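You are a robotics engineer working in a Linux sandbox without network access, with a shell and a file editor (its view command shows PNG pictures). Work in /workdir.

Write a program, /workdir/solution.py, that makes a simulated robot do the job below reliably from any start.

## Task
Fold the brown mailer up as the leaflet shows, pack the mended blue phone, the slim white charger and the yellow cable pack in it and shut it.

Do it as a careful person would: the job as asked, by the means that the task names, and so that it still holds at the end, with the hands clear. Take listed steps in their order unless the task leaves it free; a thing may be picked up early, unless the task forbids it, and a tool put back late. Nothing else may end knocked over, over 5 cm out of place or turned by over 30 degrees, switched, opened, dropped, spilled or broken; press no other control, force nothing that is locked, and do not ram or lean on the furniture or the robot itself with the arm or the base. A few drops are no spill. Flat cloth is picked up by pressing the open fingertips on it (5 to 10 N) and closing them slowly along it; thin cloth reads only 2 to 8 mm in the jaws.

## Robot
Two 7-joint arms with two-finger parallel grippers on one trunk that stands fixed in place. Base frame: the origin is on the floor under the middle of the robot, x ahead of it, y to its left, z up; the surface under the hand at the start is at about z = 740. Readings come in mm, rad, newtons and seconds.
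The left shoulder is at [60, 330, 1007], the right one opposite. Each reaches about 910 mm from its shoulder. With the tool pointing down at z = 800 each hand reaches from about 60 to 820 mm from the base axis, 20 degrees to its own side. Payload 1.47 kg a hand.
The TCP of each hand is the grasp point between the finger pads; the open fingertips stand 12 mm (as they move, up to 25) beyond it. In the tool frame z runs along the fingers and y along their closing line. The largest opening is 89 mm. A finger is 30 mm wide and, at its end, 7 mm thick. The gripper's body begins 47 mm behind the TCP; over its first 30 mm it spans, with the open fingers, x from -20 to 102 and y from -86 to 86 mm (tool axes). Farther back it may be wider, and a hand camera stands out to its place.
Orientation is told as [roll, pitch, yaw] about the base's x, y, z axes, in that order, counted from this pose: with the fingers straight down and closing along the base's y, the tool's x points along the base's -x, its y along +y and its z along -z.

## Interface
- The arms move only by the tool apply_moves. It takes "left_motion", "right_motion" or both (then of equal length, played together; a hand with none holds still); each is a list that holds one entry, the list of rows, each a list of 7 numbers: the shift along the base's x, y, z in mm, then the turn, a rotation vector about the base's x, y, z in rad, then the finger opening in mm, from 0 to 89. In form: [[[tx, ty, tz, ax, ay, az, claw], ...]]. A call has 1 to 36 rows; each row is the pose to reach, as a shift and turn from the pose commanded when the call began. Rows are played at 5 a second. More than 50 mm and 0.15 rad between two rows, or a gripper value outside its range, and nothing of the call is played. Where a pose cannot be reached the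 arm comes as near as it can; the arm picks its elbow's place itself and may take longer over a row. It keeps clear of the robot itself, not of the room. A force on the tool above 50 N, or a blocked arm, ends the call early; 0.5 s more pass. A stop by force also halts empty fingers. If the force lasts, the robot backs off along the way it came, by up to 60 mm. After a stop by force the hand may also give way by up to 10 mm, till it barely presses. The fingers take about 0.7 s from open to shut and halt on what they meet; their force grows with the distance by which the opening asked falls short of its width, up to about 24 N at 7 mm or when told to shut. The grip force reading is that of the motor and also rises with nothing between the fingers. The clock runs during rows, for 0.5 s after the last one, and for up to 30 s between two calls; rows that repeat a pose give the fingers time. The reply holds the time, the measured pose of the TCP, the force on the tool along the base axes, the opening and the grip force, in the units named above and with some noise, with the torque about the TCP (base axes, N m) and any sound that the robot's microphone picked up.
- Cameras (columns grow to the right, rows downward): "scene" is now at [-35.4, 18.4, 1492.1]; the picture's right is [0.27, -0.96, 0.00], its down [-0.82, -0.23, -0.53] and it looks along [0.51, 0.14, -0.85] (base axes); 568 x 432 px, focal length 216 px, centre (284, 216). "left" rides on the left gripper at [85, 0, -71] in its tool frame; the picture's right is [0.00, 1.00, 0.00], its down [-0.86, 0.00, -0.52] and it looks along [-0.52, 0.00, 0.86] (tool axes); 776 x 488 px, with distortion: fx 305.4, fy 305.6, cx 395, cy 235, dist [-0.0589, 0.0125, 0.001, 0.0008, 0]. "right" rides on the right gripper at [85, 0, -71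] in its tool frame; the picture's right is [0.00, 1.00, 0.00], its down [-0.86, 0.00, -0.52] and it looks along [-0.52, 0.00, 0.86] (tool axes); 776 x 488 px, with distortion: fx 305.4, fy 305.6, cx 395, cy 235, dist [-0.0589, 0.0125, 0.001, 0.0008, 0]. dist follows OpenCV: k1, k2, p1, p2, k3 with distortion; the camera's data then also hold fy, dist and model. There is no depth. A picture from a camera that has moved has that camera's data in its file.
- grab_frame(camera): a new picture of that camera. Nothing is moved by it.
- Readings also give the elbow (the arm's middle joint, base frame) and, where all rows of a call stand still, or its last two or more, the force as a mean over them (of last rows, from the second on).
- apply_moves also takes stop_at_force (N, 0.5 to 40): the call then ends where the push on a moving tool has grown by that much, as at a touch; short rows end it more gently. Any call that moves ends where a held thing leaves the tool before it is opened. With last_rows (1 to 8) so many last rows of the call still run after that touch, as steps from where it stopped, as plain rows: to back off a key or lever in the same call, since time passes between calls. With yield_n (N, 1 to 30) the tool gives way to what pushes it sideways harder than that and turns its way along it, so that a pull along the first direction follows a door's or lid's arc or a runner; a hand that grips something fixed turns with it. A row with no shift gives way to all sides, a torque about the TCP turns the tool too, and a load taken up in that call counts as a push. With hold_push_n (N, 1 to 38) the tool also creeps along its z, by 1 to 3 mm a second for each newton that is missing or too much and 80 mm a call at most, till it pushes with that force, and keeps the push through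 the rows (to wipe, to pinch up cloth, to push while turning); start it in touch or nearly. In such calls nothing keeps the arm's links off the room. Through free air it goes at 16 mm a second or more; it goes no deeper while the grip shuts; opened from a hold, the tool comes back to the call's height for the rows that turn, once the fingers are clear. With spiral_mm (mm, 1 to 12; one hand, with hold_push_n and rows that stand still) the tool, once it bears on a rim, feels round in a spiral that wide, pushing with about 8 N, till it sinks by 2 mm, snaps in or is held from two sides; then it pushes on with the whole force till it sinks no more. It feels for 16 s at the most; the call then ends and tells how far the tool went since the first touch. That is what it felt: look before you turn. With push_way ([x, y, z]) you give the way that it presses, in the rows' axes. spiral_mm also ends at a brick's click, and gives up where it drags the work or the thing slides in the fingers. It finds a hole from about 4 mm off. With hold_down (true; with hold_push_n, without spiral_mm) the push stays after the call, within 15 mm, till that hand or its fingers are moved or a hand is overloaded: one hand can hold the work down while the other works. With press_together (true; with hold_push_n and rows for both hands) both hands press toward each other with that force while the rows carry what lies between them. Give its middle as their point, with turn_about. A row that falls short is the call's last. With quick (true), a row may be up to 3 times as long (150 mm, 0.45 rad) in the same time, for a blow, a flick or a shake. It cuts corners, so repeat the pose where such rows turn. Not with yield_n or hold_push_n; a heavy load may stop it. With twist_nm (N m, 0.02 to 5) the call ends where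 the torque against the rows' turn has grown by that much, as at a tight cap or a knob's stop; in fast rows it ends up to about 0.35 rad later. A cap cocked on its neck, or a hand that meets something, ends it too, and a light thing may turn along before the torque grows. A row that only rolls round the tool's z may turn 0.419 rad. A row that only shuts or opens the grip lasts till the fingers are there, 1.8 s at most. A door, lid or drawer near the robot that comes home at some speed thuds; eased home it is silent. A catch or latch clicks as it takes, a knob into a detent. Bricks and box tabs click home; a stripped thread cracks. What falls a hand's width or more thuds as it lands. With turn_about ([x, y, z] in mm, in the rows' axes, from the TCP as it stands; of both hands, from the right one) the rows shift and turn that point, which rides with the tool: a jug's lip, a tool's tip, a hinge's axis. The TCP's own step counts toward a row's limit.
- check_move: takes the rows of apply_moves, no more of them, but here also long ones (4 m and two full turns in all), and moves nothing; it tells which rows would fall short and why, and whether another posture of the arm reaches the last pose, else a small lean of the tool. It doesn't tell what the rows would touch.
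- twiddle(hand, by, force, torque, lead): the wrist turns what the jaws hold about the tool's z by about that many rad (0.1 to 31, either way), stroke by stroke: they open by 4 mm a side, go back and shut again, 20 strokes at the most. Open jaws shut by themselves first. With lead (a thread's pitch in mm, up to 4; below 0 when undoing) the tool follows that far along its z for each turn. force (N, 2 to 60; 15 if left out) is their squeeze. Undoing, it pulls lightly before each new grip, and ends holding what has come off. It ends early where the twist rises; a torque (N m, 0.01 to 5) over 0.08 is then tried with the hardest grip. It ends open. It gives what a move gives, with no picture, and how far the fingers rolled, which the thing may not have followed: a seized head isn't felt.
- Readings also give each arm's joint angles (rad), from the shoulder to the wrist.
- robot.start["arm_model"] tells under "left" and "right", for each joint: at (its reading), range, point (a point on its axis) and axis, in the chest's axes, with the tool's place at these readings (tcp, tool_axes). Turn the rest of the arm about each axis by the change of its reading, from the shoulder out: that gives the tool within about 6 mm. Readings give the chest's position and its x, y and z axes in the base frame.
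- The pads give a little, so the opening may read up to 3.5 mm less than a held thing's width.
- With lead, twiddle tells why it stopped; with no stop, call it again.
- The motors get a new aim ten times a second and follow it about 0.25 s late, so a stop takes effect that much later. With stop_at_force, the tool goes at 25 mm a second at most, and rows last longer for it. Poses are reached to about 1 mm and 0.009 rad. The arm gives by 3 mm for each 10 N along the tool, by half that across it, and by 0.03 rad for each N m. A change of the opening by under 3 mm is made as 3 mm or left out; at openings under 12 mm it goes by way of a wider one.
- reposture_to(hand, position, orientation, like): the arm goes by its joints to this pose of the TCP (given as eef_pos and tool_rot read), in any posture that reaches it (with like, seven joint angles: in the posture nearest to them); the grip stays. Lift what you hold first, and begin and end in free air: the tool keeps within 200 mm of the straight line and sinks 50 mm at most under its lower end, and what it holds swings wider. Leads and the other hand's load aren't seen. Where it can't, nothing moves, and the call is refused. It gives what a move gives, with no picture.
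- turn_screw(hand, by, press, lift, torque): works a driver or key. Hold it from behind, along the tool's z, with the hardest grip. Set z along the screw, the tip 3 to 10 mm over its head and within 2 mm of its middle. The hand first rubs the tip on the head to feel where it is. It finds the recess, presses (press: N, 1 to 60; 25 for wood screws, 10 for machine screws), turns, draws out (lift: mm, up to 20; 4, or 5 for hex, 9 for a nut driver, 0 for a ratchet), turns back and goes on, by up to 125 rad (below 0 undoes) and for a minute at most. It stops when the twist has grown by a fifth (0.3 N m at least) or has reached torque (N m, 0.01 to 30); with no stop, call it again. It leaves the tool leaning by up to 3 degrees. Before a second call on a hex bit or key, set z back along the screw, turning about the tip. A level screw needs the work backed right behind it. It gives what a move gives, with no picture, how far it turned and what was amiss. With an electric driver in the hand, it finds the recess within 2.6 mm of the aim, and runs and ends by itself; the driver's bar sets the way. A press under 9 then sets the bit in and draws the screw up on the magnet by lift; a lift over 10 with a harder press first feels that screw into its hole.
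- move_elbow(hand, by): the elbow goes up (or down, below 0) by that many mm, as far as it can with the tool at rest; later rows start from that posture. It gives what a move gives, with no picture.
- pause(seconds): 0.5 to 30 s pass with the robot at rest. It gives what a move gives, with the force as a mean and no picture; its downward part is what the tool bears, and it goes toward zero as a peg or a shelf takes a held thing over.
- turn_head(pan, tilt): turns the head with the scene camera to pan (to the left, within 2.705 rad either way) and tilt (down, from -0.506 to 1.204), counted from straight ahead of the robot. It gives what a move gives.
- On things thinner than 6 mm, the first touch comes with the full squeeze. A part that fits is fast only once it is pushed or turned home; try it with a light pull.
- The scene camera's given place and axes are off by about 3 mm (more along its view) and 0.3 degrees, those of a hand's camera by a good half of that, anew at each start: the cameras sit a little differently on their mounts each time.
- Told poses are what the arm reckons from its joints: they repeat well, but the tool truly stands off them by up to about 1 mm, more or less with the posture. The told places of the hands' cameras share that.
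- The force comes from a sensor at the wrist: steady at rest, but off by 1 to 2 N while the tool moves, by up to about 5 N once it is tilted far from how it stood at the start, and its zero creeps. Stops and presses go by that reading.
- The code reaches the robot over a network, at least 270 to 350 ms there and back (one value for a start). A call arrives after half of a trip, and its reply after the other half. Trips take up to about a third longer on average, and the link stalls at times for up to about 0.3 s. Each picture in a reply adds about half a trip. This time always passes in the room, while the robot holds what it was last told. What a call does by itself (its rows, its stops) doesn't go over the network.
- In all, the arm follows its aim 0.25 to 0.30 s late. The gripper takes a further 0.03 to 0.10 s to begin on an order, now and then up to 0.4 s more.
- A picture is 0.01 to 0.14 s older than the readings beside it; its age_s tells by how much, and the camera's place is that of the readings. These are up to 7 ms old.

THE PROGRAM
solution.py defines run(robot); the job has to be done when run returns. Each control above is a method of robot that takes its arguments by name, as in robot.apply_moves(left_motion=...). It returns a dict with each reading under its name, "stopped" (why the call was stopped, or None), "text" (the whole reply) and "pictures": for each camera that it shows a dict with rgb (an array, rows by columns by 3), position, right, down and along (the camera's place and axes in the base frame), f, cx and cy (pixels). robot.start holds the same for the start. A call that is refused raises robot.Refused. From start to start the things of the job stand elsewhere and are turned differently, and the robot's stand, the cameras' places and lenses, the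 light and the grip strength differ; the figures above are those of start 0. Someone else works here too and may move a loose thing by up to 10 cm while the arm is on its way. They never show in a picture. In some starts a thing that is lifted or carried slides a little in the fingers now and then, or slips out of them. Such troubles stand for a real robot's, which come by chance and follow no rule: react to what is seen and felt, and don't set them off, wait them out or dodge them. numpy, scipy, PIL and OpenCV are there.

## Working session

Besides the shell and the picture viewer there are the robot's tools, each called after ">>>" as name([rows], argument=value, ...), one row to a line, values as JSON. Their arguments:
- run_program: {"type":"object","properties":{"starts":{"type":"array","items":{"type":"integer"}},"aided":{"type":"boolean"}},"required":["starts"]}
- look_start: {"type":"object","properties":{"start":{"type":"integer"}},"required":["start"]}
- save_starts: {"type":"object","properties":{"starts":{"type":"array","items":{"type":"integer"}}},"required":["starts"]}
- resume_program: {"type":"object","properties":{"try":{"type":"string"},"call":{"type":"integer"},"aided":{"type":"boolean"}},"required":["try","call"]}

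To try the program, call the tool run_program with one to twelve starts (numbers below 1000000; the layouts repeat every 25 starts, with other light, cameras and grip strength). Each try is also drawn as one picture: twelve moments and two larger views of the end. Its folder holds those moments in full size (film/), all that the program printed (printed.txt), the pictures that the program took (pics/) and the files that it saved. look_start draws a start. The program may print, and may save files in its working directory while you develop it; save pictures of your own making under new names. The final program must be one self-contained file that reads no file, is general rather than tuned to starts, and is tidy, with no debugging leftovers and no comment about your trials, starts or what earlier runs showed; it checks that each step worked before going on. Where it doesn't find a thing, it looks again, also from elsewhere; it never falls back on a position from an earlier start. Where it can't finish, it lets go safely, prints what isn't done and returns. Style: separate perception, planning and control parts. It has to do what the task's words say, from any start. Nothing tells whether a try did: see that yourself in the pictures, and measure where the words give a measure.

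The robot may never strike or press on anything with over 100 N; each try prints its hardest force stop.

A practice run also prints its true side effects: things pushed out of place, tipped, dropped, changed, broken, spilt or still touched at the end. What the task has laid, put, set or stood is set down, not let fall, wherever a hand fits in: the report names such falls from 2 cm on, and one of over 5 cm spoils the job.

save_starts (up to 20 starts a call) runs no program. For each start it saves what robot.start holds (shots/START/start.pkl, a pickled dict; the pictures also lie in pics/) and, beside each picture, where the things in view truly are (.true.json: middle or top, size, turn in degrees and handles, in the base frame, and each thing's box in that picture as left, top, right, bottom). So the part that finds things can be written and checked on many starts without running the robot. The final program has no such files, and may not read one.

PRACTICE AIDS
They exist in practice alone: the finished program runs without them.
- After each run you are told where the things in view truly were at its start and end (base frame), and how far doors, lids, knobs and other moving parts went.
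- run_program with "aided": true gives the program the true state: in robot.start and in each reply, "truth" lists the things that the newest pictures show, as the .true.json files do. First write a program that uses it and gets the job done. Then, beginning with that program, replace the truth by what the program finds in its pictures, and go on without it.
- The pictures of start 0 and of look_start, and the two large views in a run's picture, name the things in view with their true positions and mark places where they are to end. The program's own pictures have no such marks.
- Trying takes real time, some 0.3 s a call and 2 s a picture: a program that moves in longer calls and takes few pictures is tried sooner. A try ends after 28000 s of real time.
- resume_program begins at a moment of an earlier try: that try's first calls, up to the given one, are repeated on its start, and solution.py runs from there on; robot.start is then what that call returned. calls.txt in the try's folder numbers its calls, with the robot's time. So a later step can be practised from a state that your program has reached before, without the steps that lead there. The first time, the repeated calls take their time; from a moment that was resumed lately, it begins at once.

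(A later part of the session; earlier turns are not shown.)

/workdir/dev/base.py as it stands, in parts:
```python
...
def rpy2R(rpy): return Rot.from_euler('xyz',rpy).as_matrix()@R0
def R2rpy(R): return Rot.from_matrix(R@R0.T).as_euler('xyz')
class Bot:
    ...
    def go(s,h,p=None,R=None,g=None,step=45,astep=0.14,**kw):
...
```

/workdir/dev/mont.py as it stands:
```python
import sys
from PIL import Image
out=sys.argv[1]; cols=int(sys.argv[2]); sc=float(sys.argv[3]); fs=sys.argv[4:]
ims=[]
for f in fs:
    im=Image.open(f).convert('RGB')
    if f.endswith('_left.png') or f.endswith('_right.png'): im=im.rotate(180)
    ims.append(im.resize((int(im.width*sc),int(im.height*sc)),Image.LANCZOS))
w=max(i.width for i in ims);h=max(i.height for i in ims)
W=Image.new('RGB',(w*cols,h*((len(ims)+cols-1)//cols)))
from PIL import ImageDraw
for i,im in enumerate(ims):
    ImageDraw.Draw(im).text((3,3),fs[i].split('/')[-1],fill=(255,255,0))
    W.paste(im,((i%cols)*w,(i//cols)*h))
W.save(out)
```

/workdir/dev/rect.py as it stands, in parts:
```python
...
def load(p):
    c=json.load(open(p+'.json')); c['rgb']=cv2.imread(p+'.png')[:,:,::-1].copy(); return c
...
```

View /tmp/m.png

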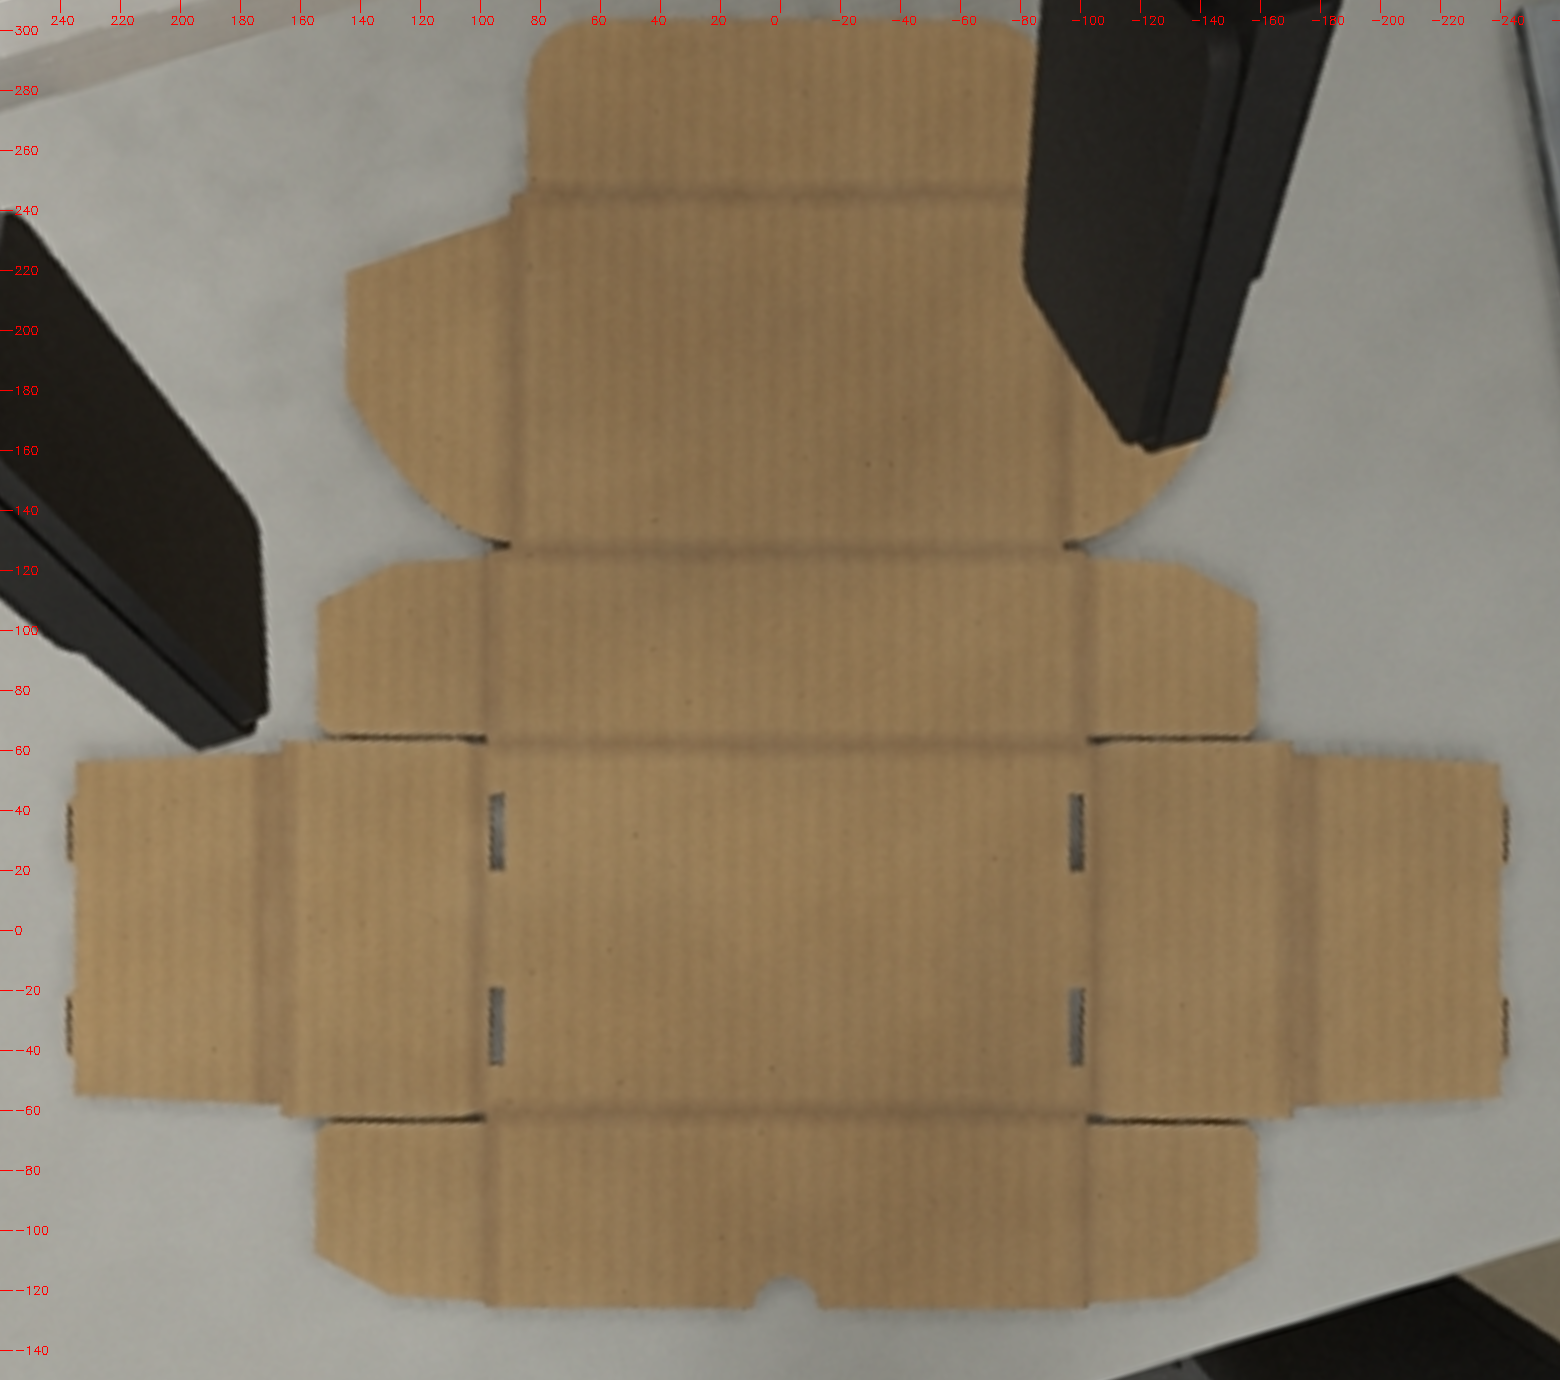

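```bash
cd /workdir; cat > /tmp/a.py <<'E'
import json,pickle,numpy as np,collections
acc=collections.defaultdict(list)
for s in range(25):
    th={}
    for ss in (s,s+25):
     for c in ('scene','left','right'):
      try:
        for t in json.load(open(f'shots/{ss}/pics/000_{c}.true.json'))['things']: th[t['name']]=t
      except: pass
    m=th['brown mailer']; c=np.array(m['centre'][:2]); a=np.radians(m['yaw']+90)
    R=np.array([[np.cos(a),np.sin(a)],[-np.sin(a),np.cos(a)]])
    for k,t in th.items():
        if k.startswith('brown'):
            for f in ('centre','pivot','top'):
                if f in t: acc[k,f].append([*(R@(np.array(t[f][:2])-c)),t[f][2]])
            if 'handles' in t: acc[k,'handle'].append([*(R@(np.array(t['handles'][0][:2])-c)),t['handles'][0][2]])
            if 'axis' in t: acc[k,'axis'].append([*(R@(np.array(t['axis'][:2]))),t['shut_open'][0]])
        else: acc[k,'x'].append([0,0,0])
for k in sorted(acc): print(k,len(acc[k]),np.mean(acc[k],0).round(1),np.std(acc[k],0).round(1))
E
python3 /tmp/a.py | sed 's/brown mailer//'; python3 - <<'E'
import pickle
st=pickle.load(open('/workdir/shots/0/start.pkl','rb'))
print(st['pictures']['left'].keys(), {k:type(v) for k,v in st['pictures']['left'].items()})
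for s in range(0,40):
    st=pickle.load(open(f'/workdir/shots/{s}/start.pkl','rb'))
    print(s,st['left_eef_pos'],st['right_eef_pos'],[round(x,2) for x in st['left_joint angles']],[round(x,2) for x in st['right_joint angles']],st['pictures']['scene']['f'],st['pictures']['left']['f']) if s<25 else 0
E
```

```text
('', 'centre') 25 [  0.   0. 741.] [0. 0. 0.]
(' back wall', 'axis') 24 [ 0. -1. 90.] [0. 0. 0.]
(' back wall', 'centre') 24 [9.41e+01 2.00e-01 7.41e+02] [0.4 0.6 0. ]
(' back wall', 'pivot') 24 [6.15e+01 3.00e-01 7.41e+02] [0.3 0.6 0. ]
(' front wall', 'axis') 24 [-0.  1. 90.] [0. 0. 0.]
(' front wall', 'centre') 24 [-93.9  -0.  741. ] [0.4 0.6 0. ]
(' front wall', 'pivot') 24 [-61.6   0.  741. ] [0.4 0.4 0. ]
(' inside', 'top') 25 [4.00e+00 1.00e-01 7.43e+02] [0.3 0.4 0. ]
(' left back ear', 'axis') 23 [ 1.  0. 90.] [0. 0. 0.]
(' left back ear', 'centre') 23 [ 92.6 127.6 741. ] [0.7 0.7 0. ]
(' left back ear', 'handle') 23 [ 88.6 149.5 741. ] [0.7 0.6 0. ]
(' left back ear', 'pivot') 23 [ 94.7 100.  741. ] [0.5 0.7 0. ]
(' left front ear', 'axis') 17 [ 1.  0. 90.] [0. 0. 0.]
(' left front ear', 'centre') 17 [-92.8 127.5 741. ] [0.6 0.5 0. ]
(' left front ear', 'handle') 17 [-88.8 149.4 741. ] [0.6 0.4 0. ]
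(' left front ear', 'pivot') 17 [-94.8 100.  741. ] [0.4 0.5 0. ]
(' left inner wall', 'axis') 11 [ 1. -0. 90.] [0. 0. 0.]
(' left inner wall', 'centre') 11 [3.000e-01 2.072e+02 7.410e+02] [0.9 0.3 0. ]
(' left inner wall', 'handle') 11 [4.000e-01 2.313e+02 7.410e+02] [1.  0.4 0. ]
(' left inner wall', 'pivot') 11 [3.000e-01 1.751e+02 7.410e+02] [0.7 0.3 0. ]
(' left lid wing', 'axis') 8 [ 1.  0. 90.] [0. 0. 0.]
(' left lid wing', 'centre') 8 [187.1 116.6 741. ] [0.5 1.2 0. ]
(' left lid wing', 'handle') 8 [199.6 140.4 741. ] [0.6 1.3 0. ]
(' left lid wing', 'pivot') 8 [184.7  92.4 741. ] [0.5 1.2 0. ]
(' left outer wall', 'axis') 24 [ 1.  0. 90.] [0. 0. 0.]
(' left outer wall', 'centre') 24 [-2.000e-01  1.361e+02  7.410e+02] [0.6 0.3 0. ]
(' left outer wall', 'pivot') 24 [ -0.  103.3 741. ] [0.5 0.4 0. ]
(' left wall top', 'axis') 17 [ 1. -0. 90.] [0. 0. 0.]
(' left wall top', 'centre') 17 [1.000e-01 1.719e+02 7.410e+02] [0.7 0.4 0. ]
(' left wall top', 'pivot') 17 [  0.  168.2 741. ] [0.7 0.3 0. ]
(' lid', 'axis') 17 [ 0. -1. 90.] [0. 0. 0.]
(' lid', 'centre') 17 [1.865e+02 4.000e-01 7.410e+02] [0.3 1.1 0. ]
(' lid', 'pivot') 17 [1.265e+02 2.000e-01 7.410e+02] [0.5 0.8 0. ]
(' right back ear', 'axis') 21 [-1. -0. 90.] [0. 0. 0.]
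(' right back ear', 'centre') 21 [  92.8 -127.2  741. ] [0.9 0.7 0. ]
(' right back ear', 'handle') 21 [  88.9 -149.2  741. ] [0.7 0.7 0. ]
(' right back ear', 'pivot') 21 [ 94.8 -99.8 741. ] [0.7 0.7 0. ]
(' right front ear', 'axis') 19 [-1. -0. 90.] [0. 0. 0.]
(' right front ear', 'centre') 19 [ -92.7 -127.4  741. ] [0.9 0.6 0. ]
(' right front ear', 'handle') 19 [ -88.7 -149.4  741. ] [0.9 0.4 0. ]
(' right front ear', 'pivot') 19 [-94.7 -99.9 741. ] [0.7 0.4 0. ]
(' right inner wall', 'axis') 19 [-1. -0. 90.] [0. 0. 0.]
(' right inner wall', 'centre') 19 [ 1.000e-01 -2.071e+02  7.410e+02] [1.2 0.4 0. ]
(' right inner wall', 'handle') 19 [ 3.000e-01 -2.313e+02  7.410e+02] [1.2 0.4 0. ]
(' right inner wall', 'pivot') 19 [ 1.00e-01 -1.75e+02  7.41e+02] [1.  0.5 0. ]
(' right lid wing', 'axis') 12 [-1. -0. 90.] [0. 0. 0.]
(' right lid wing', 'centre') 12 [ 187.4 -115.9  741. ] [0.6 1.2 0. ]
(' right lid wing', 'handle') 12 [ 200.3 -139.6  741. ] [0.9 1.4 0. ]
(' right lid wing', 'pivot') 12 [185.  -91.7 741. ] [0.8 1.1 0. ]
(' right outer wall', 'axis') 23 [-1. -0. 90.] [0. 0. 0.]
(' right outer wall', 'centre') 23 [ 1.00e-01 -1.36e+02  7.41e+02] [0.9 0.5 0. ]
(' right outer wall', 'pivot') 23 [  -0.  -103.2  741. ] [0.7 0.4 0. ]
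(' right wall top', 'axis') 20 [-1. -0. 90.] [0. 0. 0.]
(' right wall top', 'centre') 20 [   0.  -171.7  741. ] [1.  0.5 0. ]
(' right wall top', 'pivot') 20 [ 1.000e-01 -1.682e+02  7.410e+02] [1.  0.4 0. ]
(' tuck flap', 'axis') 4 [-0. -1. 90.] [0. 0. 0.]
(' tuck flap', 'centre') 4 [2.752e+02 2.000e-01 7.410e+02] [0.4 1.6 0. ]
(' tuck flap', 'handle') 4 [2.961e+02 4.000e-01 7.410e+02] [0.3 1.4 0. ]
(' tuck flap', 'pivot') 4 [2.461e+02 3.000e-01 7.410e+02] [0.3 1.1 0. ]
('mailer leaflet', 'x') 1 [0. 0. 0.] [0. 0. 0.]
('mended blue phone', 'x') 25 [0. 0. 0.] [0. 0. 0.]
('slim white charger', 'x') 25 [0. 0. 0.] [0. 0. 0.]
('small job board', 'x') 24 [0. 0. 0.] [0. 0. 0.]
('yellow cable pack', 'x') 25 [0. 0. 0.] [0. 0. 0.]
dict_keys(['position', 'right', 'down', 'along', 'f', 'cx', 'cy', 'fy', 'dist', 'model', 'age_s', 'rgb']) {'position': <class 'numpy.ndarray'>, 'right': <class 'numpy.ndarray'>, 'down': <class 'numpy.ndarray'>, 'along': <class 'numpy.ndarray'>, 'f': <class 'float'>, 'cx': <class 'float'>, 'cy': <class 'float'>, 'fy': <class 'float'>, 'dist': <class 'numpy.ndarray'>, 'model': <class 'str'>, 'age_s': <class 'float'>, 'rgb': <class 'numpy.ndarray'>}
0 [480.2, 253.6, 987.9] [458.9, -61.3, 985.2] [1.31, -0.32, -1.03, 2.14, -0.29, 1.19, -2.72] [0.5, 0.03, 0.1, 1.96, -0.0, 1.16, -2.55] 215.9 305.4
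1 [412.3, 209.8, 1038.1] [429.3, -174.0, 1076.4] [0.66, -0.38, -0.28, 2.2, -0.11, 1.31, -2.71] [1.46, -0.45, -0.85, 1.99, -0.33, 1.46, -2.44] 272.8 305.4
2 [418.0, 196.8, 1029.2] [368.6, -131.5, 1072.6] [0.67, -0.34, -0.27, 2.19, -0.09, 1.28, -2.7] [1.07, -0.42, -0.4, 2.11, -0.16, 1.42, -2.42] 264.7 305.4
3 [438.3, 149.2, 1056.5] [443.6, -133.1, 1022.5] [0.7, -0.21, -0.23, 2.0, -0.05, 1.34, -2.65] [0.95, -0.18, -0.44, 2.05, -0.08, 1.25, -2.6] 223.8 305.4
4 [443.3, 133.6, 1028.7] [424.1, -185.4, 1077.4] [0.83, -0.17, -0.33, 2.04, -0.06, 1.27, -2.62] [1.44, -0.49, -0.83, 2.01, -0.35, 1.48, -2.44] 228.8 305.4
5 [373.2, 274.0, 1082.4] [453.3, -92.5, 995.6] [0.81, -0.62, -0.44, 2.2, -0.25, 1.52, -2.69] [0.44, -0.05, 0.1, 2.02, 0.01, 1.18, -2.6] 288.1 305.4
6 [430.3, 169.9, 996.0] [424.9, -183.3, 1069.0] [0.68, -0.25, -0.25, 2.21, -0.07, 1.18, -2.68] [1.44, -0.48, -0.84, 2.03, -0.36, 1.46, -2.43] 213.1 305.4
7 [447.0, 120.6, 1017.3] [455.2, -323.3, 990.1] [0.9, -0.14, -0.38, 2.03, -0.06, 1.23, -2.6] [1.28, -0.62, -1.04, 2.22, -0.55, 1.31, -2.66] 273.6 305.4
8 [489.8, 82.8, 1062.8] [449.7, -369.5, 988.4] [0.24, 0.06, 0.3, 1.7, -0.02, 1.38, -2.61] [1.24, -0.72, -1.07, 2.22, -0.63, 1.36, -2.7] 291.1 305.4
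9 [612.5, 239.6, 976.6] [431.0, -263.0, 1052.0] [-0.51, 0.4, 0.82, 1.63, -0.31, 1.25, -2.78] [1.54, -0.79, -0.95, 2.1, -0.62, 1.57, -2.38] 237.3 305.4
10 [437.5, 151.2, 1059.2] [398.1, -235.4, 1077.8] [0.7, -0.22, -0.23, 2.0, -0.05, 1.35, -2.65] [1.34, -0.67, -0.75, 2.12, -0.44, 1.55, -2.42] 272.6 305.4
11 [362.9, 287.1, 1082.3] [382.0, -87.0, 1082.3] [1.09, -0.78, -0.61, 2.21, -0.41, 1.61, -2.53] [0.81, -0.26, -0.14, 1.98, -0.04, 1.42, -2.46] 282.8 305.4
12 [429.5, 173.0, 1046.9] [471.0, -185.4, 979.2] [0.69, -0.27, -0.25, 2.08, -0.07, 1.32, -2.68] [1.32, -0.2, -0.92, 2.13, -0.18, 1.14, -2.66] 264.7 305.4
13 [431.7, 167.1, 1024.3] [426.7, -179.1, 1011.0] [0.69, -0.25, -0.25, 2.13, -0.07, 1.26, -2.67] [1.43, -0.46, -0.88, 2.18, -0.37, 1.29, -2.43] 260.5 305.4
14 [388.4, 251.2, 1082.3] [460.5, -45.4, 1013.9] [1.04, -0.6, -0.58, 2.15, -0.32, 1.52, -2.58] [0.53, 0.05, 0.09, 1.85, -0.0, 1.24, -2.52] 228.0 305.4
15 [397.4, 236.9, 1050.5] [432.9, -163.9, 1021.1] [1.21, -0.62, -0.7, 2.21, -0.39, 1.45, -2.49] [1.16, -0.3, -0.65, 2.13, -0.19, 1.26, -2.56] 213.5 305.4
16 [430.1, 171.8, 1053.3] [442.1, -137.4, 1056.1] [0.69, -0.27, -0.25, 2.06, -0.07, 1.34, -2.68] [1.46, -0.29, -0.86, 1.97, -0.23, 1.37, -2.48] 233.2 305.4
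17 [407.5, 218.5, 1057.2] [467.4, -243.8, 1017.8] [0.65, -0.41, -0.28, 2.16, -0.11, 1.37, -2.73] [1.58, -0.59, -1.1, 2.08, -0.53, 1.38, -2.48] 289.8 305.4
18 [397.5, 238.3, 1050.9] [448.0, -112.7, 1006.8] [1.2, -0.63, -0.7, 2.21, -0.39, 1.45, -2.49] [0.59, -0.1, -0.08, 2.04, -0.01, 1.21, -2.62] 231.9 305.4
19 [443.8, 131.3, 1021.0] [425.6, -182.4, 1004.5] [0.83, -0.16, -0.32, 2.05, -0.05, 1.24, -2.62] [1.43, -0.47, -0.89, 2.2, -0.38, 1.27, -2.43] 287.1 305.4
20 [472.5, 249.8, 1009.7] [434.2, -160.3, 1054.8] [1.53, -0.53, -1.11, 2.1, -0.49, 1.33, -2.54] [1.49, -0.41, -0.89, 2.02, -0.32, 1.39, -2.44] 227.0 305.4
21 [422.8, 436.9, 1083.0] [462.2, 27.1, 1003.0] [-0.81, -0.38, 0.42, 2.05, 0.15, 1.44, 2.71] [0.59, 0.21, 0.15, 1.68, -0.03, 1.25, -2.39] 218.8 305.4
22 [428.0, 175.1, 1014.9] [481.5, -258.4, 1003.4] [0.68, -0.27, -0.25, 2.18, -0.07, 1.23, -2.68] [1.46, -0.43, -1.11, 2.09, -0.41, 1.27, -2.64] 235.4 305.4
23 [369.5, 278.5, 1077.9] [448.9, -113.6, 1026.7] [1.16, -0.78, -0.65, 2.21, -0.44, 1.6, -2.49] [0.61, -0.11, -0.09, 1.99, -0.01, 1.26, -2.62] 289.9 305.4
24 [416.8, 289.6, 1036.4] [509.0, -44.4, 1030.7] [0.97, -0.55, -0.68, 2.22, -0.34, 1.38, -2.7] [0.07, 0.21, 0.56, 1.63, -0.12, 1.33, -2.5] 227.2 305.4
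```

```bash
cd /workdir; cat dev/base.py > solution.py; cat >> solution.py <<'E'
import pickle
def run(robot):
    b=Bot(robot); out=[]
    b.go('right',[480,-150,950])
    r=b.go('left',[480,120,1030],rpy2R([0,-1.0,-1.57])); print(r['text'])
    def shot():
        robot.pause(seconds=0.7)
        r=robot.grab_frame(camera='left'); out.append({k:v for k,v in r.items()})
    b.go('right',[480,-110,905],g=0); shot()
    b.go('right',g=89); shot()
    b.go('right',R=rpy2R([0,0,1.57]),g=0)
    for g in (0,15,30,45,60,89):
        b.go('right',g=g); shot()
    b.go('right',[480,-110,820],g=0); shot()
    b.go('right',R=rpy2R([0,0,0]),g=0); shot()
    pickle.dump(out,open('grip.pkl','wb'))
    b.go('left',[480,350,1000],rpy2R([0,0,0]))
    # fingertip length against the opening
    for g in (0,10,20,30,45,60,75,89):
        b.go('right',[430,5,790],g=g)
        r=b.go('right',[430,5,740],stop_at_force=3,step=3)
        r2=robot.pause(seconds=0.6)
        print(g,r['right_finger_gap'],r2['right_eef_pos'],r2['right_contact_force'],r['stopped'])
    print(r['text'])
    b.go('right',[430,5,900])
E
```

```text
(no output)
```

>>> run_program(starts=[0], aided=true)

```text
start 0: the program ran to its end; ended at 105 s after 59 calls; force stops 0; side effects: none; picture: runs/005_start0/film.png
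truly, at the start (base frame, mm): brown mailer middle [423.0, 274.0, 741.0], turned -108.0 degrees; mended blue phone middle [585.0, -119.0, 754.0], turned 172.0 degrees; brown mailer inside top [427.0, 273.0, 743.0], turned -108.0 degrees; slim white charger middle [491.0, -106.0, 754.0], turned 172.0 degrees; yellow cable pack middle [406.0, -95.0, 754.0], turned 82.0 degrees; small job board middle [486.0, -106.0, 759.0], turned 82.0 degrees; brown mailer back wall middle [513.0, 246.0, 741.0], turned to -0.0 degrees (shut 90.0, open 0.0); brown mailer lid middle [601.0, 218.0, 741.0], turned to -0.0 degrees (shut 90.0, open 0.0); brown mailer right back ear middle [474.0, 125.0, 741.0], turned to 0.0 degrees (shut 90.0, open 0.0); brown mailer left back ear middle [550.0, 368.0, 741.0], turned to 0.0 degrees (shut 90.0, open 0.0); brown mailer right outer wall middle [383.0, 144.0, 741.0], turned to 0.0 degrees (shut 90.0, open 0.0); brown mailer left outer wall middle [464.0, 404.0, 741.0], turned to 0.0 degrees (shut 90.0, open 0.0); brown mailer front wall middle [334.0, 302.0, 741.0], turned to 0.0 degrees (shut 90.0, open 0.0); brown mailer right inner wall middle [361.0, 77.0, 741.0], turned to 0.0 degrees (shut 90.0, open 0.0); brown mailer right lid wing middle [567.0, 107.0, 741.0], turned to 0.0 degrees (shut 90.0, open 0.0); brown mailer left lid wing middle [637.0, 329.0, 741.0], turned to 0.0 degrees (shut 90.0, open 0.0)
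truly, at the end (base frame, mm): brown mailer middle [423.0, 274.0, 741.0], turned -108.0 degrees; mended blue phone middle [585.0, -119.0, 754.0], turned 172.0 degrees; brown mailer inside top [427.0, 273.0, 743.0], turned -108.0 degrees; slim white charger middle [491.0, -106.0, 754.0], turned 172.0 degrees; yellow cable pack middle [406.0, -95.0, 754.0], turned 82.0 degrees; brown mailer left outer wall middle [464.0, 404.0, 741.0], turned to 0.0 degrees (shut 90.0, open 0.0); brown mailer left wall top middle [475.0, 438.0, 741.0], turned to 0.0 degrees (shut 90.0, open 0.0); brown mailer right inner wall middle [361.0, 77.0, 741.0], turned to 0.0 degrees (shut 90.0, open 0.0); brown mailer left back ear middle [550.0, 368.0, 741.0], turned to 0.0 degrees (shut 90.0, open 0.0); small job board middle [486.0, -106.0, 759.0], turned 82.0 degrees; brown mailer left inner wall middle [486.0, 472.0, 741.0], turned to 0.0 degrees (shut 90.0, open 0.0); brown mailer right wall top middle [372.0, 110.0, 741.0], turned to 0.0 degrees (shut 90.0, open 0.0); brown mailer right back ear middle [474.0, 125.0, 741.0], turned to 0.0 degrees (shut 90.0, open 0.0); brown mailer left front ear middle [373.0, 424.0, 741.0], turned to -0.0 degrees (shut 90.0, open 0.0); brown mailer right outer wall middle [383.0, 144.0, 741.0], turned to 0.0 degrees (shut 90.0, open 0.0); brown mailer back wall middle [513.0, 246.0, 741.0], turned to -0.0 degrees (shut 90.0, open 0.0)
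truly, parts that move: brown mailer back wall turns from 90 (shut) to 0 (open) degrees: -0 at the start, -0 to -0 on the way, -0 at the end; brown mailer lid turns from 90 (shut) to 0 (open) degrees: -0 at the start, -0 to -0 on the way, -0 at the end; brown mailer right back ear turns from 90 (shut) to 0 (open) degrees: 0 at the start, 0 to 0 on the way, 0 at the end; brown mailer left back ear turns from 90 (shut) to 0 (open) degrees: 0 at the start, 0 to 0 on the way, 0 at the end; brown mailer right outer wall turns from 90 (shut) to 0 (open) degrees: 0 at the start, 0 to 0 on the way, 0 at the end; brown mailer left outer wall turns from 90 (shut) to 0 (open) degrees: 0 at the start, 0 to 0 on the way, 0 at the end; brown mailer front wall turns from 90 (shut) to 0 (open) degrees: 0 at the start, 0 to 0 on the way, 0 at the end; brown mailer right inner wall turns from 90 (shut) to 0 (open) degrees: 0 at the start, 0 to 0 on the way, 0 at the end
t: 4.3
left_eef_pos: [479.7, 155.7, 1018.5]
left_tool_rot: [-0.227, -0.73, -0.991]
left_contact_force: [-0.6, 0.8, -0.3]
left_ft_torque: [-0.16, -0.12, 0.02]
left_finger_gap: 88.7
left_grasp_force: 0.1
left_joint angles: [2.077, -2.023, -0.93, 2.293, -1.374, 1.592, -3.061]
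left_elbow: [230.9, 552.0, 907.0]
left hand out of reach, approached as far as the arm can: row 10 (row 10: joint 2, 7 at its end (1 is at the shoulder); short by 6.0 mm and 0.087 rad)
right_eef_pos: [479.6, -150.4, 950.3]
right_tool_rot: [0.0, 0.0, 0.0]
right_contact_force: [0.0, 0.1, 0.0]
right_ft_torque: [-0.01, 0.0, 0.0]
right_finger_gap: 88.7
right_grasp_force: 0.0
right_joint angles: [0.396, -0.024, 0.009, 2.121, 0.0, 1.047, -2.737]
right_elbow: [100.9, -311.9, 1301.1]
left joints allow a turn about the tool's z of: [0.0, -6.283]
chest position: [0.0, -0.2, 1006.8]
chest axes: [[1.0, -0.0001, 0.0], [0.0001, 1.0, 0.0], [0.0, 0.0, 1.0]]
head pan, tilt: [0.269, 1.009]
0 0.0 [429.6, 4.0, 813.3] [-0.2, 0.2, -0.1] None
10 10.0 [429.8, 3.6, 813.7] [-0.2, 0.0, 0.1] None
20 20.1 [429.5, 3.8, 813.8] [0.0, 0.1, 0.1] None
30 29.9 [429.6, 4.0, 813.5] [-0.2, 0.2, 0.1] None
45 44.9 [429.8, 4.1, 813.8] [-0.1, 0.2, 0.2] None
60 60.0 [429.9, 3.7, 813.3] [-0.2, 0.2, 0.2] None
75 74.8 [429.8, 3.6, 813.6] [-0.1, 0.4, 0.2] None
89 88.7 [429.8, 3.8, 813.6] [-0.3, 0.2, -0.1] None
t: 102.0
left_eef_pos: [479.2, 385.9, 989.0]
left_tool_rot: [0.257, 0.162, 0.428]
left_contact_force: [-0.8, -0.1, 0.0]
left_ft_torque: [0.04, -0.12, -0.03]
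left_finger_gap: 88.7
left_grasp_force: 0.1
left_joint angles: [1.923, -1.171, -1.216, 1.817, -1.04, 2.087, -1.993]
left_elbow: [197.1, 560.1, 1138.1]
right_eef_pos: [429.7, 3.7, 813.4]
right_tool_rot: [0.002, 0.003, -0.291]
right_contact_force: [-0.2, 0.1, 0.0]
right_ft_torque: [-0.02, -0.03, 0.01]
right_finger_gap: 88.7
right_grasp_force: 0.0
right_joint angles: [-0.424, 1.717, 1.791, 2.002, -1.613, 1.827, -1.293]
right_elbow: [347.1, -403.0, 974.9]
right joints allow a turn about the tool's z of: [4.363, -1.745]
chest position: [-0.1, -0.2, 1006.8]
chest axes: [[1.0, 0.0, 0.0], [0.0, 1.0, 0.0], [0.0, 0.0, 1.0]]
head pan, tilt: [0.269, 1.009]
```

```bash
cd /workdir; cat > dev/kin.py <<'E'
import numpy as np
from scipy.spatial.transform import Rotation as Rot
def rod(a,t):
    K=np.array([[0,-a[2],a[1]],[a[2],0,-a[0]],[-a[1],a[0],0]])
    return np.eye(3)+np.sin(t)*K+(1-np.cos(t))*K@K
def rotvec(R):
    return Rot.from_matrix(R).as_rotvec()
class Chain:
    def __init__(s,start,hand):
        m=start['arm_model'][hand]
        C=np.array(start['chest axes'],float).T; c=np.array(start['chest position'],float)
        s.q0=np.array(m['at']); s.lim=np.array(m['range'])
        s.pt=np.array(m['point'])@C.T+c; s.ax=np.array(m['axis'])@C.T
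        s.ax/=np.linalg.norm(s.ax,axis=1)[:,None]
        s.tcp=C@np.array(m['tcp'])+c
        s.R=Rot.from_matrix(C@np.array(m['tool_axes']).T).as_matrix()
    def fk(s,q):
        R=np.eye(3); t=np.zeros(3); P=[];A=[]
        for i in range(7):
            P.append(R@s.pt[i]+t); A.append(R@s.ax[i])
            Ri=rod(s.ax[i],q[i]-s.q0[i])
            t=R@(s.pt[i]-Ri@s.pt[i])+t; R=R@Ri
        return R@s.tcp+t,R@s.R,np.array(P),np.array(A)
    def ik(s,p,R,q,iters=60,margin=0.05,bias=None):
        q=np.array(q,float)
        for _ in range(iters):
            pp,RR,P,A=s.fk(q)
            e=np.r_[(p-pp)/300,rotvec(R@RR.T)]
            if np.abs(e).max()<1e-3 and bias is None: break
            J=np.r_[np.cross(A,pp-P).T/300,A.T]
            Ji=J.T@np.linalg.inv(J@J.T+1e-3*np.eye(6))
            dq=Ji@e
            if bias is not None: dq+=(np.eye(7)-Ji@J)@(0.2*(bias-q))
            dq*=min(1,0.4/max(np.abs(dq).max(),1e-9))
            q=np.clip(q+dq,s.lim[:,0]+margin,s.lim[:,1]-margin)
        pp,RR,P,A=s.fk(q)
        return q,np.linalg.norm(p-pp)+300*np.linalg.norm(rotvec(R@RR.T))
E
python3 - <<'E'
import sys,pickle; sys.path.insert(0,'/workdir/dev')
from kin import *; from base import *
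st=pickle.load(open('/workdir/shots/0/start.pkl','rb'))
L=Chain(st,'left'); Rr=Chain(st,'right')
p,R,P,A=L.fk([1.923, -1.171, -1.216, 1.817, -1.04, 2.087, -1.993]); print(p,R2rpy(R),P[3])
p,R,P,A=Rr.fk([-0.424, 1.717, 1.791, 2.002, -1.613, 1.827, -1.293]); print(p,R2rpy(R),P[3])
for c in (L,Rr):
  p,R,P,A=c.fk(np.zeros(7)); print(p.round(),R.round(2),P.round(),A.round(2),c.lim)
E
cd runs/005_start0/pics; python3 /workdir/dev/mont.py /tmp/m2.png 3 0.66 $(ls *_left.png | sed -n 2,10p)
```

```text
[478.8621221  385.82586166 988.79316123] [0.25592331 0.16176296 0.42837434] [ 196.50823867  559.6027002  1137.66410109]
[429.83283697   4.41220695 813.85373872] [ 0.00346446  0.00224593 -0.29186637] [ 346.88614678 -403.35002741  975.53407488]
[ -41.  330. 1889.] [[-1.  0. -0.]
 [-0. -1. -0.]
 [-0. -0.  1.]] [[  60.  330. 1007.]
 [  60.  330. 1007.]
 [  60.  330. 1300.]
 [ 112.  330. 1300.]
 [  35.  330. 1642.]
 [  35.  330. 1642.]
 [ -41.  330. 1739.]] [[ 0.  0. -1.]
 [-0.  1.  0.]
 [ 0. -0. -1.]
 [-0.  1.  0.]
 [ 0.  0. -1.]
 [-0.  1.  0.]
 [ 0.  0. -1.]] [[-3.05433  3.05433]
 [-2.02458  2.05949]
 [-3.05433  3.05433]
 [-0.05236  3.15905]
 [-3.05433  3.05433]
 [-1.65806  3.10669]
 [-3.05433  3.05433]]
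[ -41. -330. 1889.] [[-1.  0.  0.]
 [-0. -1. -0.]
 [ 0. -0.  1.]] [[  60. -330. 1007.]
 [  60. -330. 1007.]
 [  60. -330. 1300.]
 [ 113. -330. 1300.]
 [  35. -330. 1642.]
 [  35. -330. 1642.]
 [ -41. -330. 1739.]] [[ 0.  0.  1.]
 [-0.  1.  0.]
 [ 0.  0.  1.]
 [-0.  1.  0.]
 [ 0.  0.  1.]
 [-0.  1. -0.]
 [ 0. -0.  1.]] [[-3.05433  3.05433]
 [-2.02458  2.05949]
 [-3.05433  3.05433]
 [-0.05236  3.15905]
 [-3.05433  3.05433]
 [-1.65806  3.10669]
 [-3.05433  3.05433]]
```

View /tmp/m2.png

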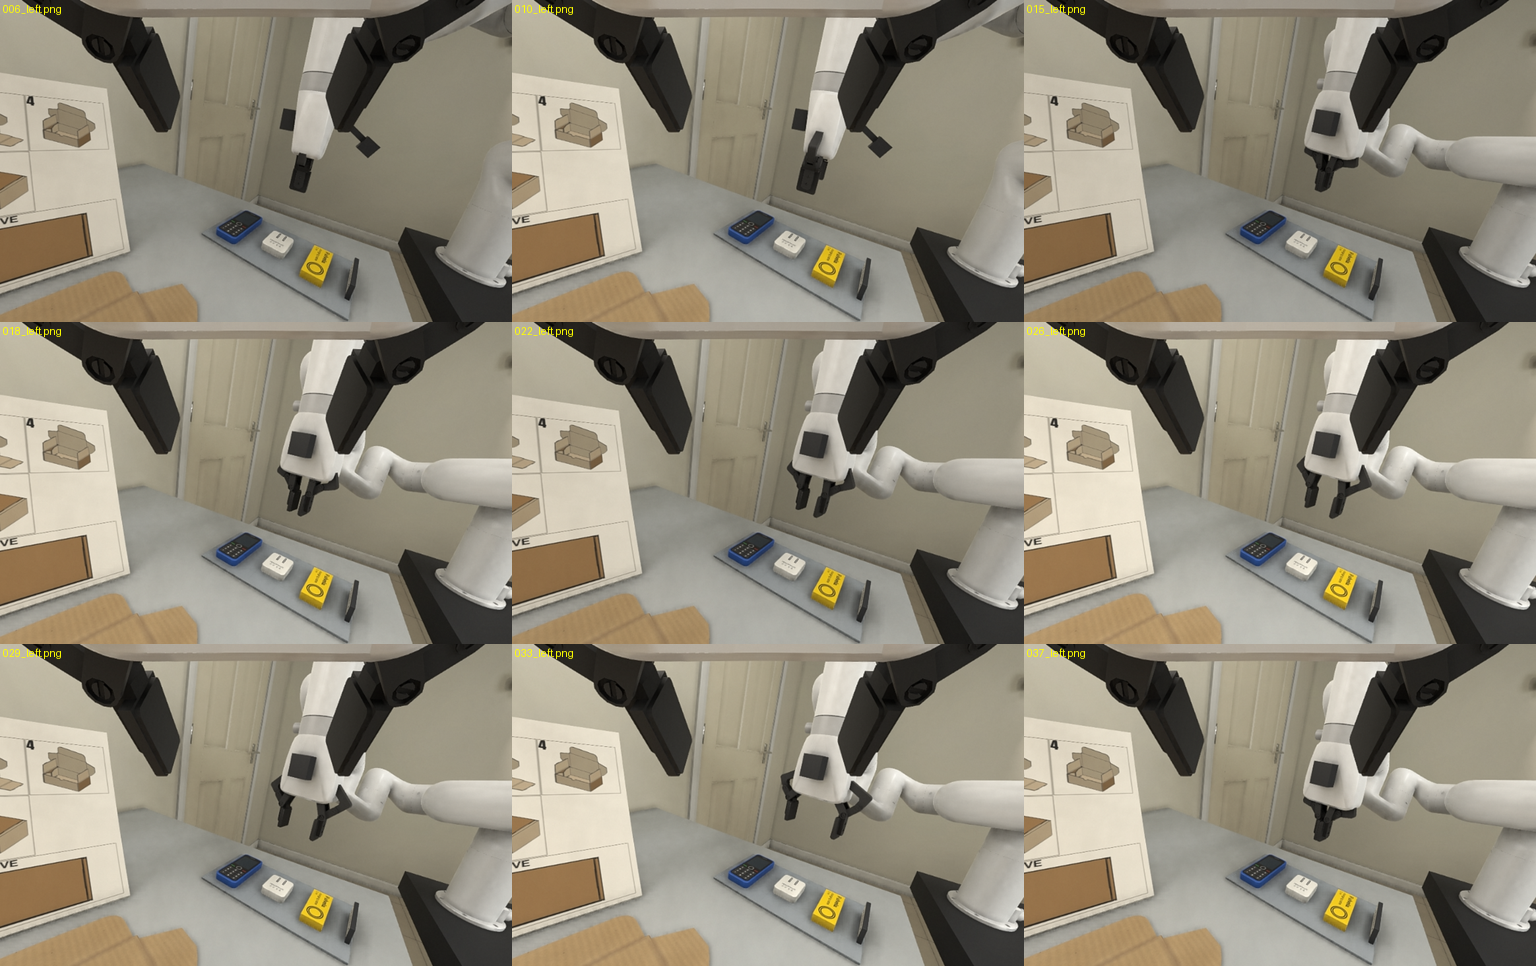

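```bash
cd /workdir; cat > dev/lib.py <<'E'
import math, pickle
import numpy as np, cv2
from scipy.spatial.transform import Rotation as Rot
HANDS=('left','right')
R0=np.diag([-1.0,1.0,-1.0])
TABLE=740.0
def rpy2R(rpy): return Rot.from_euler('xyz',rpy).as_matrix()@R0
def R2rpy(R): return Rot.from_matrix(R@R0.T).as_euler('xyz')
def rod(a,t):
    K=np.array([[0,-a[2],a[1]],[a[2],0,-a[0]],[-a[1],a[0],0]])
    return np.eye(3)+np.sin(t)*K+(1-np.cos(t))*K@K
def Rx(d): return rod((1,0,0),math.radians(d))
def Ry(d): return rod((0,1,0),math.radians(d))
def Rz(d): return rod((0,0,1),math.radians(d))
def rotvec(R): return Rot.from_matrix(R).as_rotvec()
def V(*a): return np.array(a,float)
def sind(a): return math.sin(math.radians(a))
def cosd(a): return math.cos(math.radians(a))
class Chain:
    def __init__(s,start,hand):
        m=start['arm_model'][hand]
        C=np.array(start['chest axes'],float).T; c=np.array(start['chest position'],float)
        s.q0=np.array(m['at']); s.lim=np.array(m['range'])
        s.pt=np.array(m['point'])@C.T+c; s.ax=np.array(m['axis'])@C.T
        s.ax/=np.linalg.norm(s.ax,axis=1)[:,None]
        s.tcp=C@np.array(m['tcp'])+c
        s.R=Rot.from_matrix(C@np.array(m['tool_axes']).T).as_matrix()
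        s.side=1 if hand=='left' else -1
    def fk(s,q):
        R=np.eye(3); t=np.zeros(3); P=[];A=[]
        for i in range(7):
            P.append(R@s.pt[i]+t); A.append(R@s.ax[i])
            Ri=rod(s.ax[i],q[i]-s.q0[i])
            t=R@(s.pt[i]-Ri@s.pt[i])+t; R=R@Ri
        return R@s.tcp+t,R@s.R,np.array(P),np.array(A)
    def ik(s,p,R,q,iters=60,wrap=False):
        q=np.array(q,float)
        for _ in range(iters):
            pp,RR,P,A=s.fk(q)
            e=np.r_[(p-pp)/300,rotvec(R@RR.T)]
            if np.abs(e).max()<1e-3: break
            J=np.r_[np.cross(A,pp-P).T/300,A.T]
            dq=J.T@np.linalg.solve(J@J.T+1e-3*np.eye(6),e)
            q=q+dq*min(1,0.4/max(np.abs(dq).max(),1e-9))
            q7=(q[6]+np.pi)%(2*np.pi)-np.pi
            q=np.clip(q,s.lim[:,0]+0.05,s.lim[:,1]-0.05)
            if wrap: q[6]=q7
        pp,RR,P,A=s.fk(q)
        return q,np.linalg.norm(p-pp)+300*np.linalg.norm(rotvec(R@RR.T))
    def natural(s,p,R):
        w=p-247*R[:,2]; az=math.atan2(w[1]-s.pt[0][1],w[0]-s.pt[0][0])
        best=None
        for sw in (0,0.4,-0.4,0.8):
            q=V(-s.side*az+sw,0.3,-sw,1.7,0,1.3,0)
            RR=s.fk(q)[1]; q[6]=np.dot(rotvec(R@RR.T),s.fk(q)[3][6])
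            q,e=s.ik(p,R,q,wrap=True)
            c=e+abs(sw)*0.5+20*max(0,abs(q[6])-2.85)
            if best is None or c<best[0]: best=(c,q,e)
            if c<1: break
        return best[1],best[2]
def tiplen(g):
    return float(np.interp(g,[0,10,20,30,45,60,75,89],[25,24.8,24.3,23.6,21.9,19.5,16.1,12]))
class Bot:
    def __init__(s,robot,model=None):
        s.r=robot; s.last=robot.start; s.p={};s.R={}
        s.chain={h:Chain(model or robot.start,h) for h in HANDS}
        s.g={h:min(89.,robot.start[h+'_finger_gap']) for h in HANDS}
        for h in HANDS: s.sync(h)
    def pose(s,h): return np.array(s.last[h+'_eef_pos'],float),rpy2R(s.last[h+'_tool_rot'])
    def force(s,h): return np.array(s.last[h+'_contact_force'],float)
    def sync(s,h): s.p[h],s.R[h]=s.pose(h)
    def rows(s,h,way,step=45,astep=0.14):
        p,R,g=s.p[h],s.R[h],s.g[h]; out=[]
        for w in way:
            p2,R2,g2=w[:3]
            p2=p if p2 is None else np.array(p2,float); R2=R if R2 is None else R2; g2=g if g2 is None else g2
            rv=rotvec(R2@R.T); st=w[3] if len(w)>3 else step
            n=max(1,int(np.ceil(max(np.linalg.norm(p2-p)/st,np.linalg.norm(rv)/astep))))
            for i in range(1,n+1): out.append((p+(p2-p)*i/n,Rot.from_rotvec(rv*i/n).as_matrix()@R,g+(g2-g)*i/n))
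            p,R,g=p2,R2,g2
        return out
    def play(s,rows,**kw):
        n=max(len(r) for r in rows.values())
        rows={h:r+[r[-1]]*(n-len(r)) for h,r in rows.items()}
        i=0
        while i<n:
            j=min(n,i+36)
            for h,r in rows.items():
                for k in range(i+1,j):
                    if np.linalg.norm(rotvec(r[k][1]@s.R[h].T))>2.9: j=k; break
            args={h+'_motion':[[[float(v) for v in (*(p-s.p[h]),*rotvec(R@s.R[h].T),min(89,max(0,g)))] for p,R,g in r[i:j]]] for h,r in rows.items()}
            s.last=s.r.apply_moves(**args,**kw)
            for h,r in rows.items(): s.p[h],s.R[h],s.g[h]=r[j-1]
            odd=[l for l in s.last['text'].split('\n') if 'reach' in l or 'short' in l]
            if odd: print('!!',odd)
            if s.last['stopped'] or odd or 'hold_push_n' in kw or 'yield_n' in kw:
                for h in rows: s.sync(h)
                if s.last['stopped'] or odd: break
            i=j
        return s.last
    def path(s,h,way,step=45,astep=0.14,**kw): return s.play({h:s.rows(h,way,step,astep)},**kw)
    def go(s,h,p=None,R=None,g=None,**kw): return s.path(h,[(p,R,g)],**kw)
    def rep(s,h,p,R):
        p=np.array(p,float); q,e=s.chain[h].natural(p,R)
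        if e>3: print('no ik',h,e)
        s.last=s.r.reposture_to(hand=h,position=[float(v) for v in p],orientation=[float(v) for v in R2rpy(R)],like=[float(v) for v in q])
        s.p[h],s.R[h]=p,R
        return s.last
    def wait(s,t=0.5): s.last=s.r.pause(seconds=t); return s.last
    def look(s,c):
        s.last=s.r.grab_frame(camera=c); return s.last['pictures'][c]
def extra(r):
    return [l for l in r['text'].split('\n') if not (l.startswith(('t:','left_','right_','chest','head','taken')) or 'joints allow' in l)]
def angles(r):
    return ' '.join('%s=%.0f'%(''.join(w[0] for w in t['name'].split()[2:]) if t['name']!='brown mailer lid' else 'lid',t['now']) for t in r.get('truth',[]) if 'now' in t and t['name'].startswith('brown'))+' '+str([(t['centre'],t['yaw'],t['tilt']) for t in r.get('truth',[]) if t['name']=='brown mailer'])
class Frame:
    def __init__(s,x,y,yaw): s.o=V(x,y,TABLE); s.R=Rz(yaw); s.yaw=yaw
    def p(s,*a): return s.o+s.R@np.array(a[0] if len(a)==1 else a,float)
    def loc(s,p): return s.R.T@(np.array(p,float)-s.o)
E
cat dev/lib.py > solution.py; cat >> solution.py <<'E'
def run(robot):
    b=Bot(robot); out=[]
    b.go('right',[480,-150,950])
    r=b.rep('left',[480,70,1000],rpy2R([0,-1.03,-1.57])); print(r['text'])
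    def shot():
        robot.pause(seconds=0.7)
        r=robot.grab_frame(camera='left'); out.append({k:v for k,v in r.items()})
    b.go('right',[480,-110,960],g=0); shot()
    b.go('right',g=89); shot()
    b.go('right',[480,-120,960],R=rpy2R([0,0,-1.57]),g=0)
    b.go('right',[480,-140,960],R=rpy2R([0,0,-1.57]),g=0)
    for g in (0,30,60,89):
        b.go('right',g=g); shot()
    b.go('right',[480,-170,860],g=0); shot()
    b.go('right',R=rpy2R([0,0,0]),g=0); shot()
    pickle.dump(out,open('grip.pkl','wb'))
    b.rep('left',[480,350,1000],rpy2R([0,0,0.3]))
    for g in (0,10,20,30,45,60,75,89):
        b.go('right',[560,5,790],g=g); b.go('right',[560,5,770])
        r=b.go('right',[560,5,740],stop_at_force=3,step=1)
        r2=b.wait(0.6)
        print(g,r['right_finger_gap'],r['right_eef_pos'],r2['right_eef_pos'],r2['right_contact_force'],r['stopped'])
    print(extra(r))
    b.go('right',[430,5,900])
E
```

```text
(no output)
```

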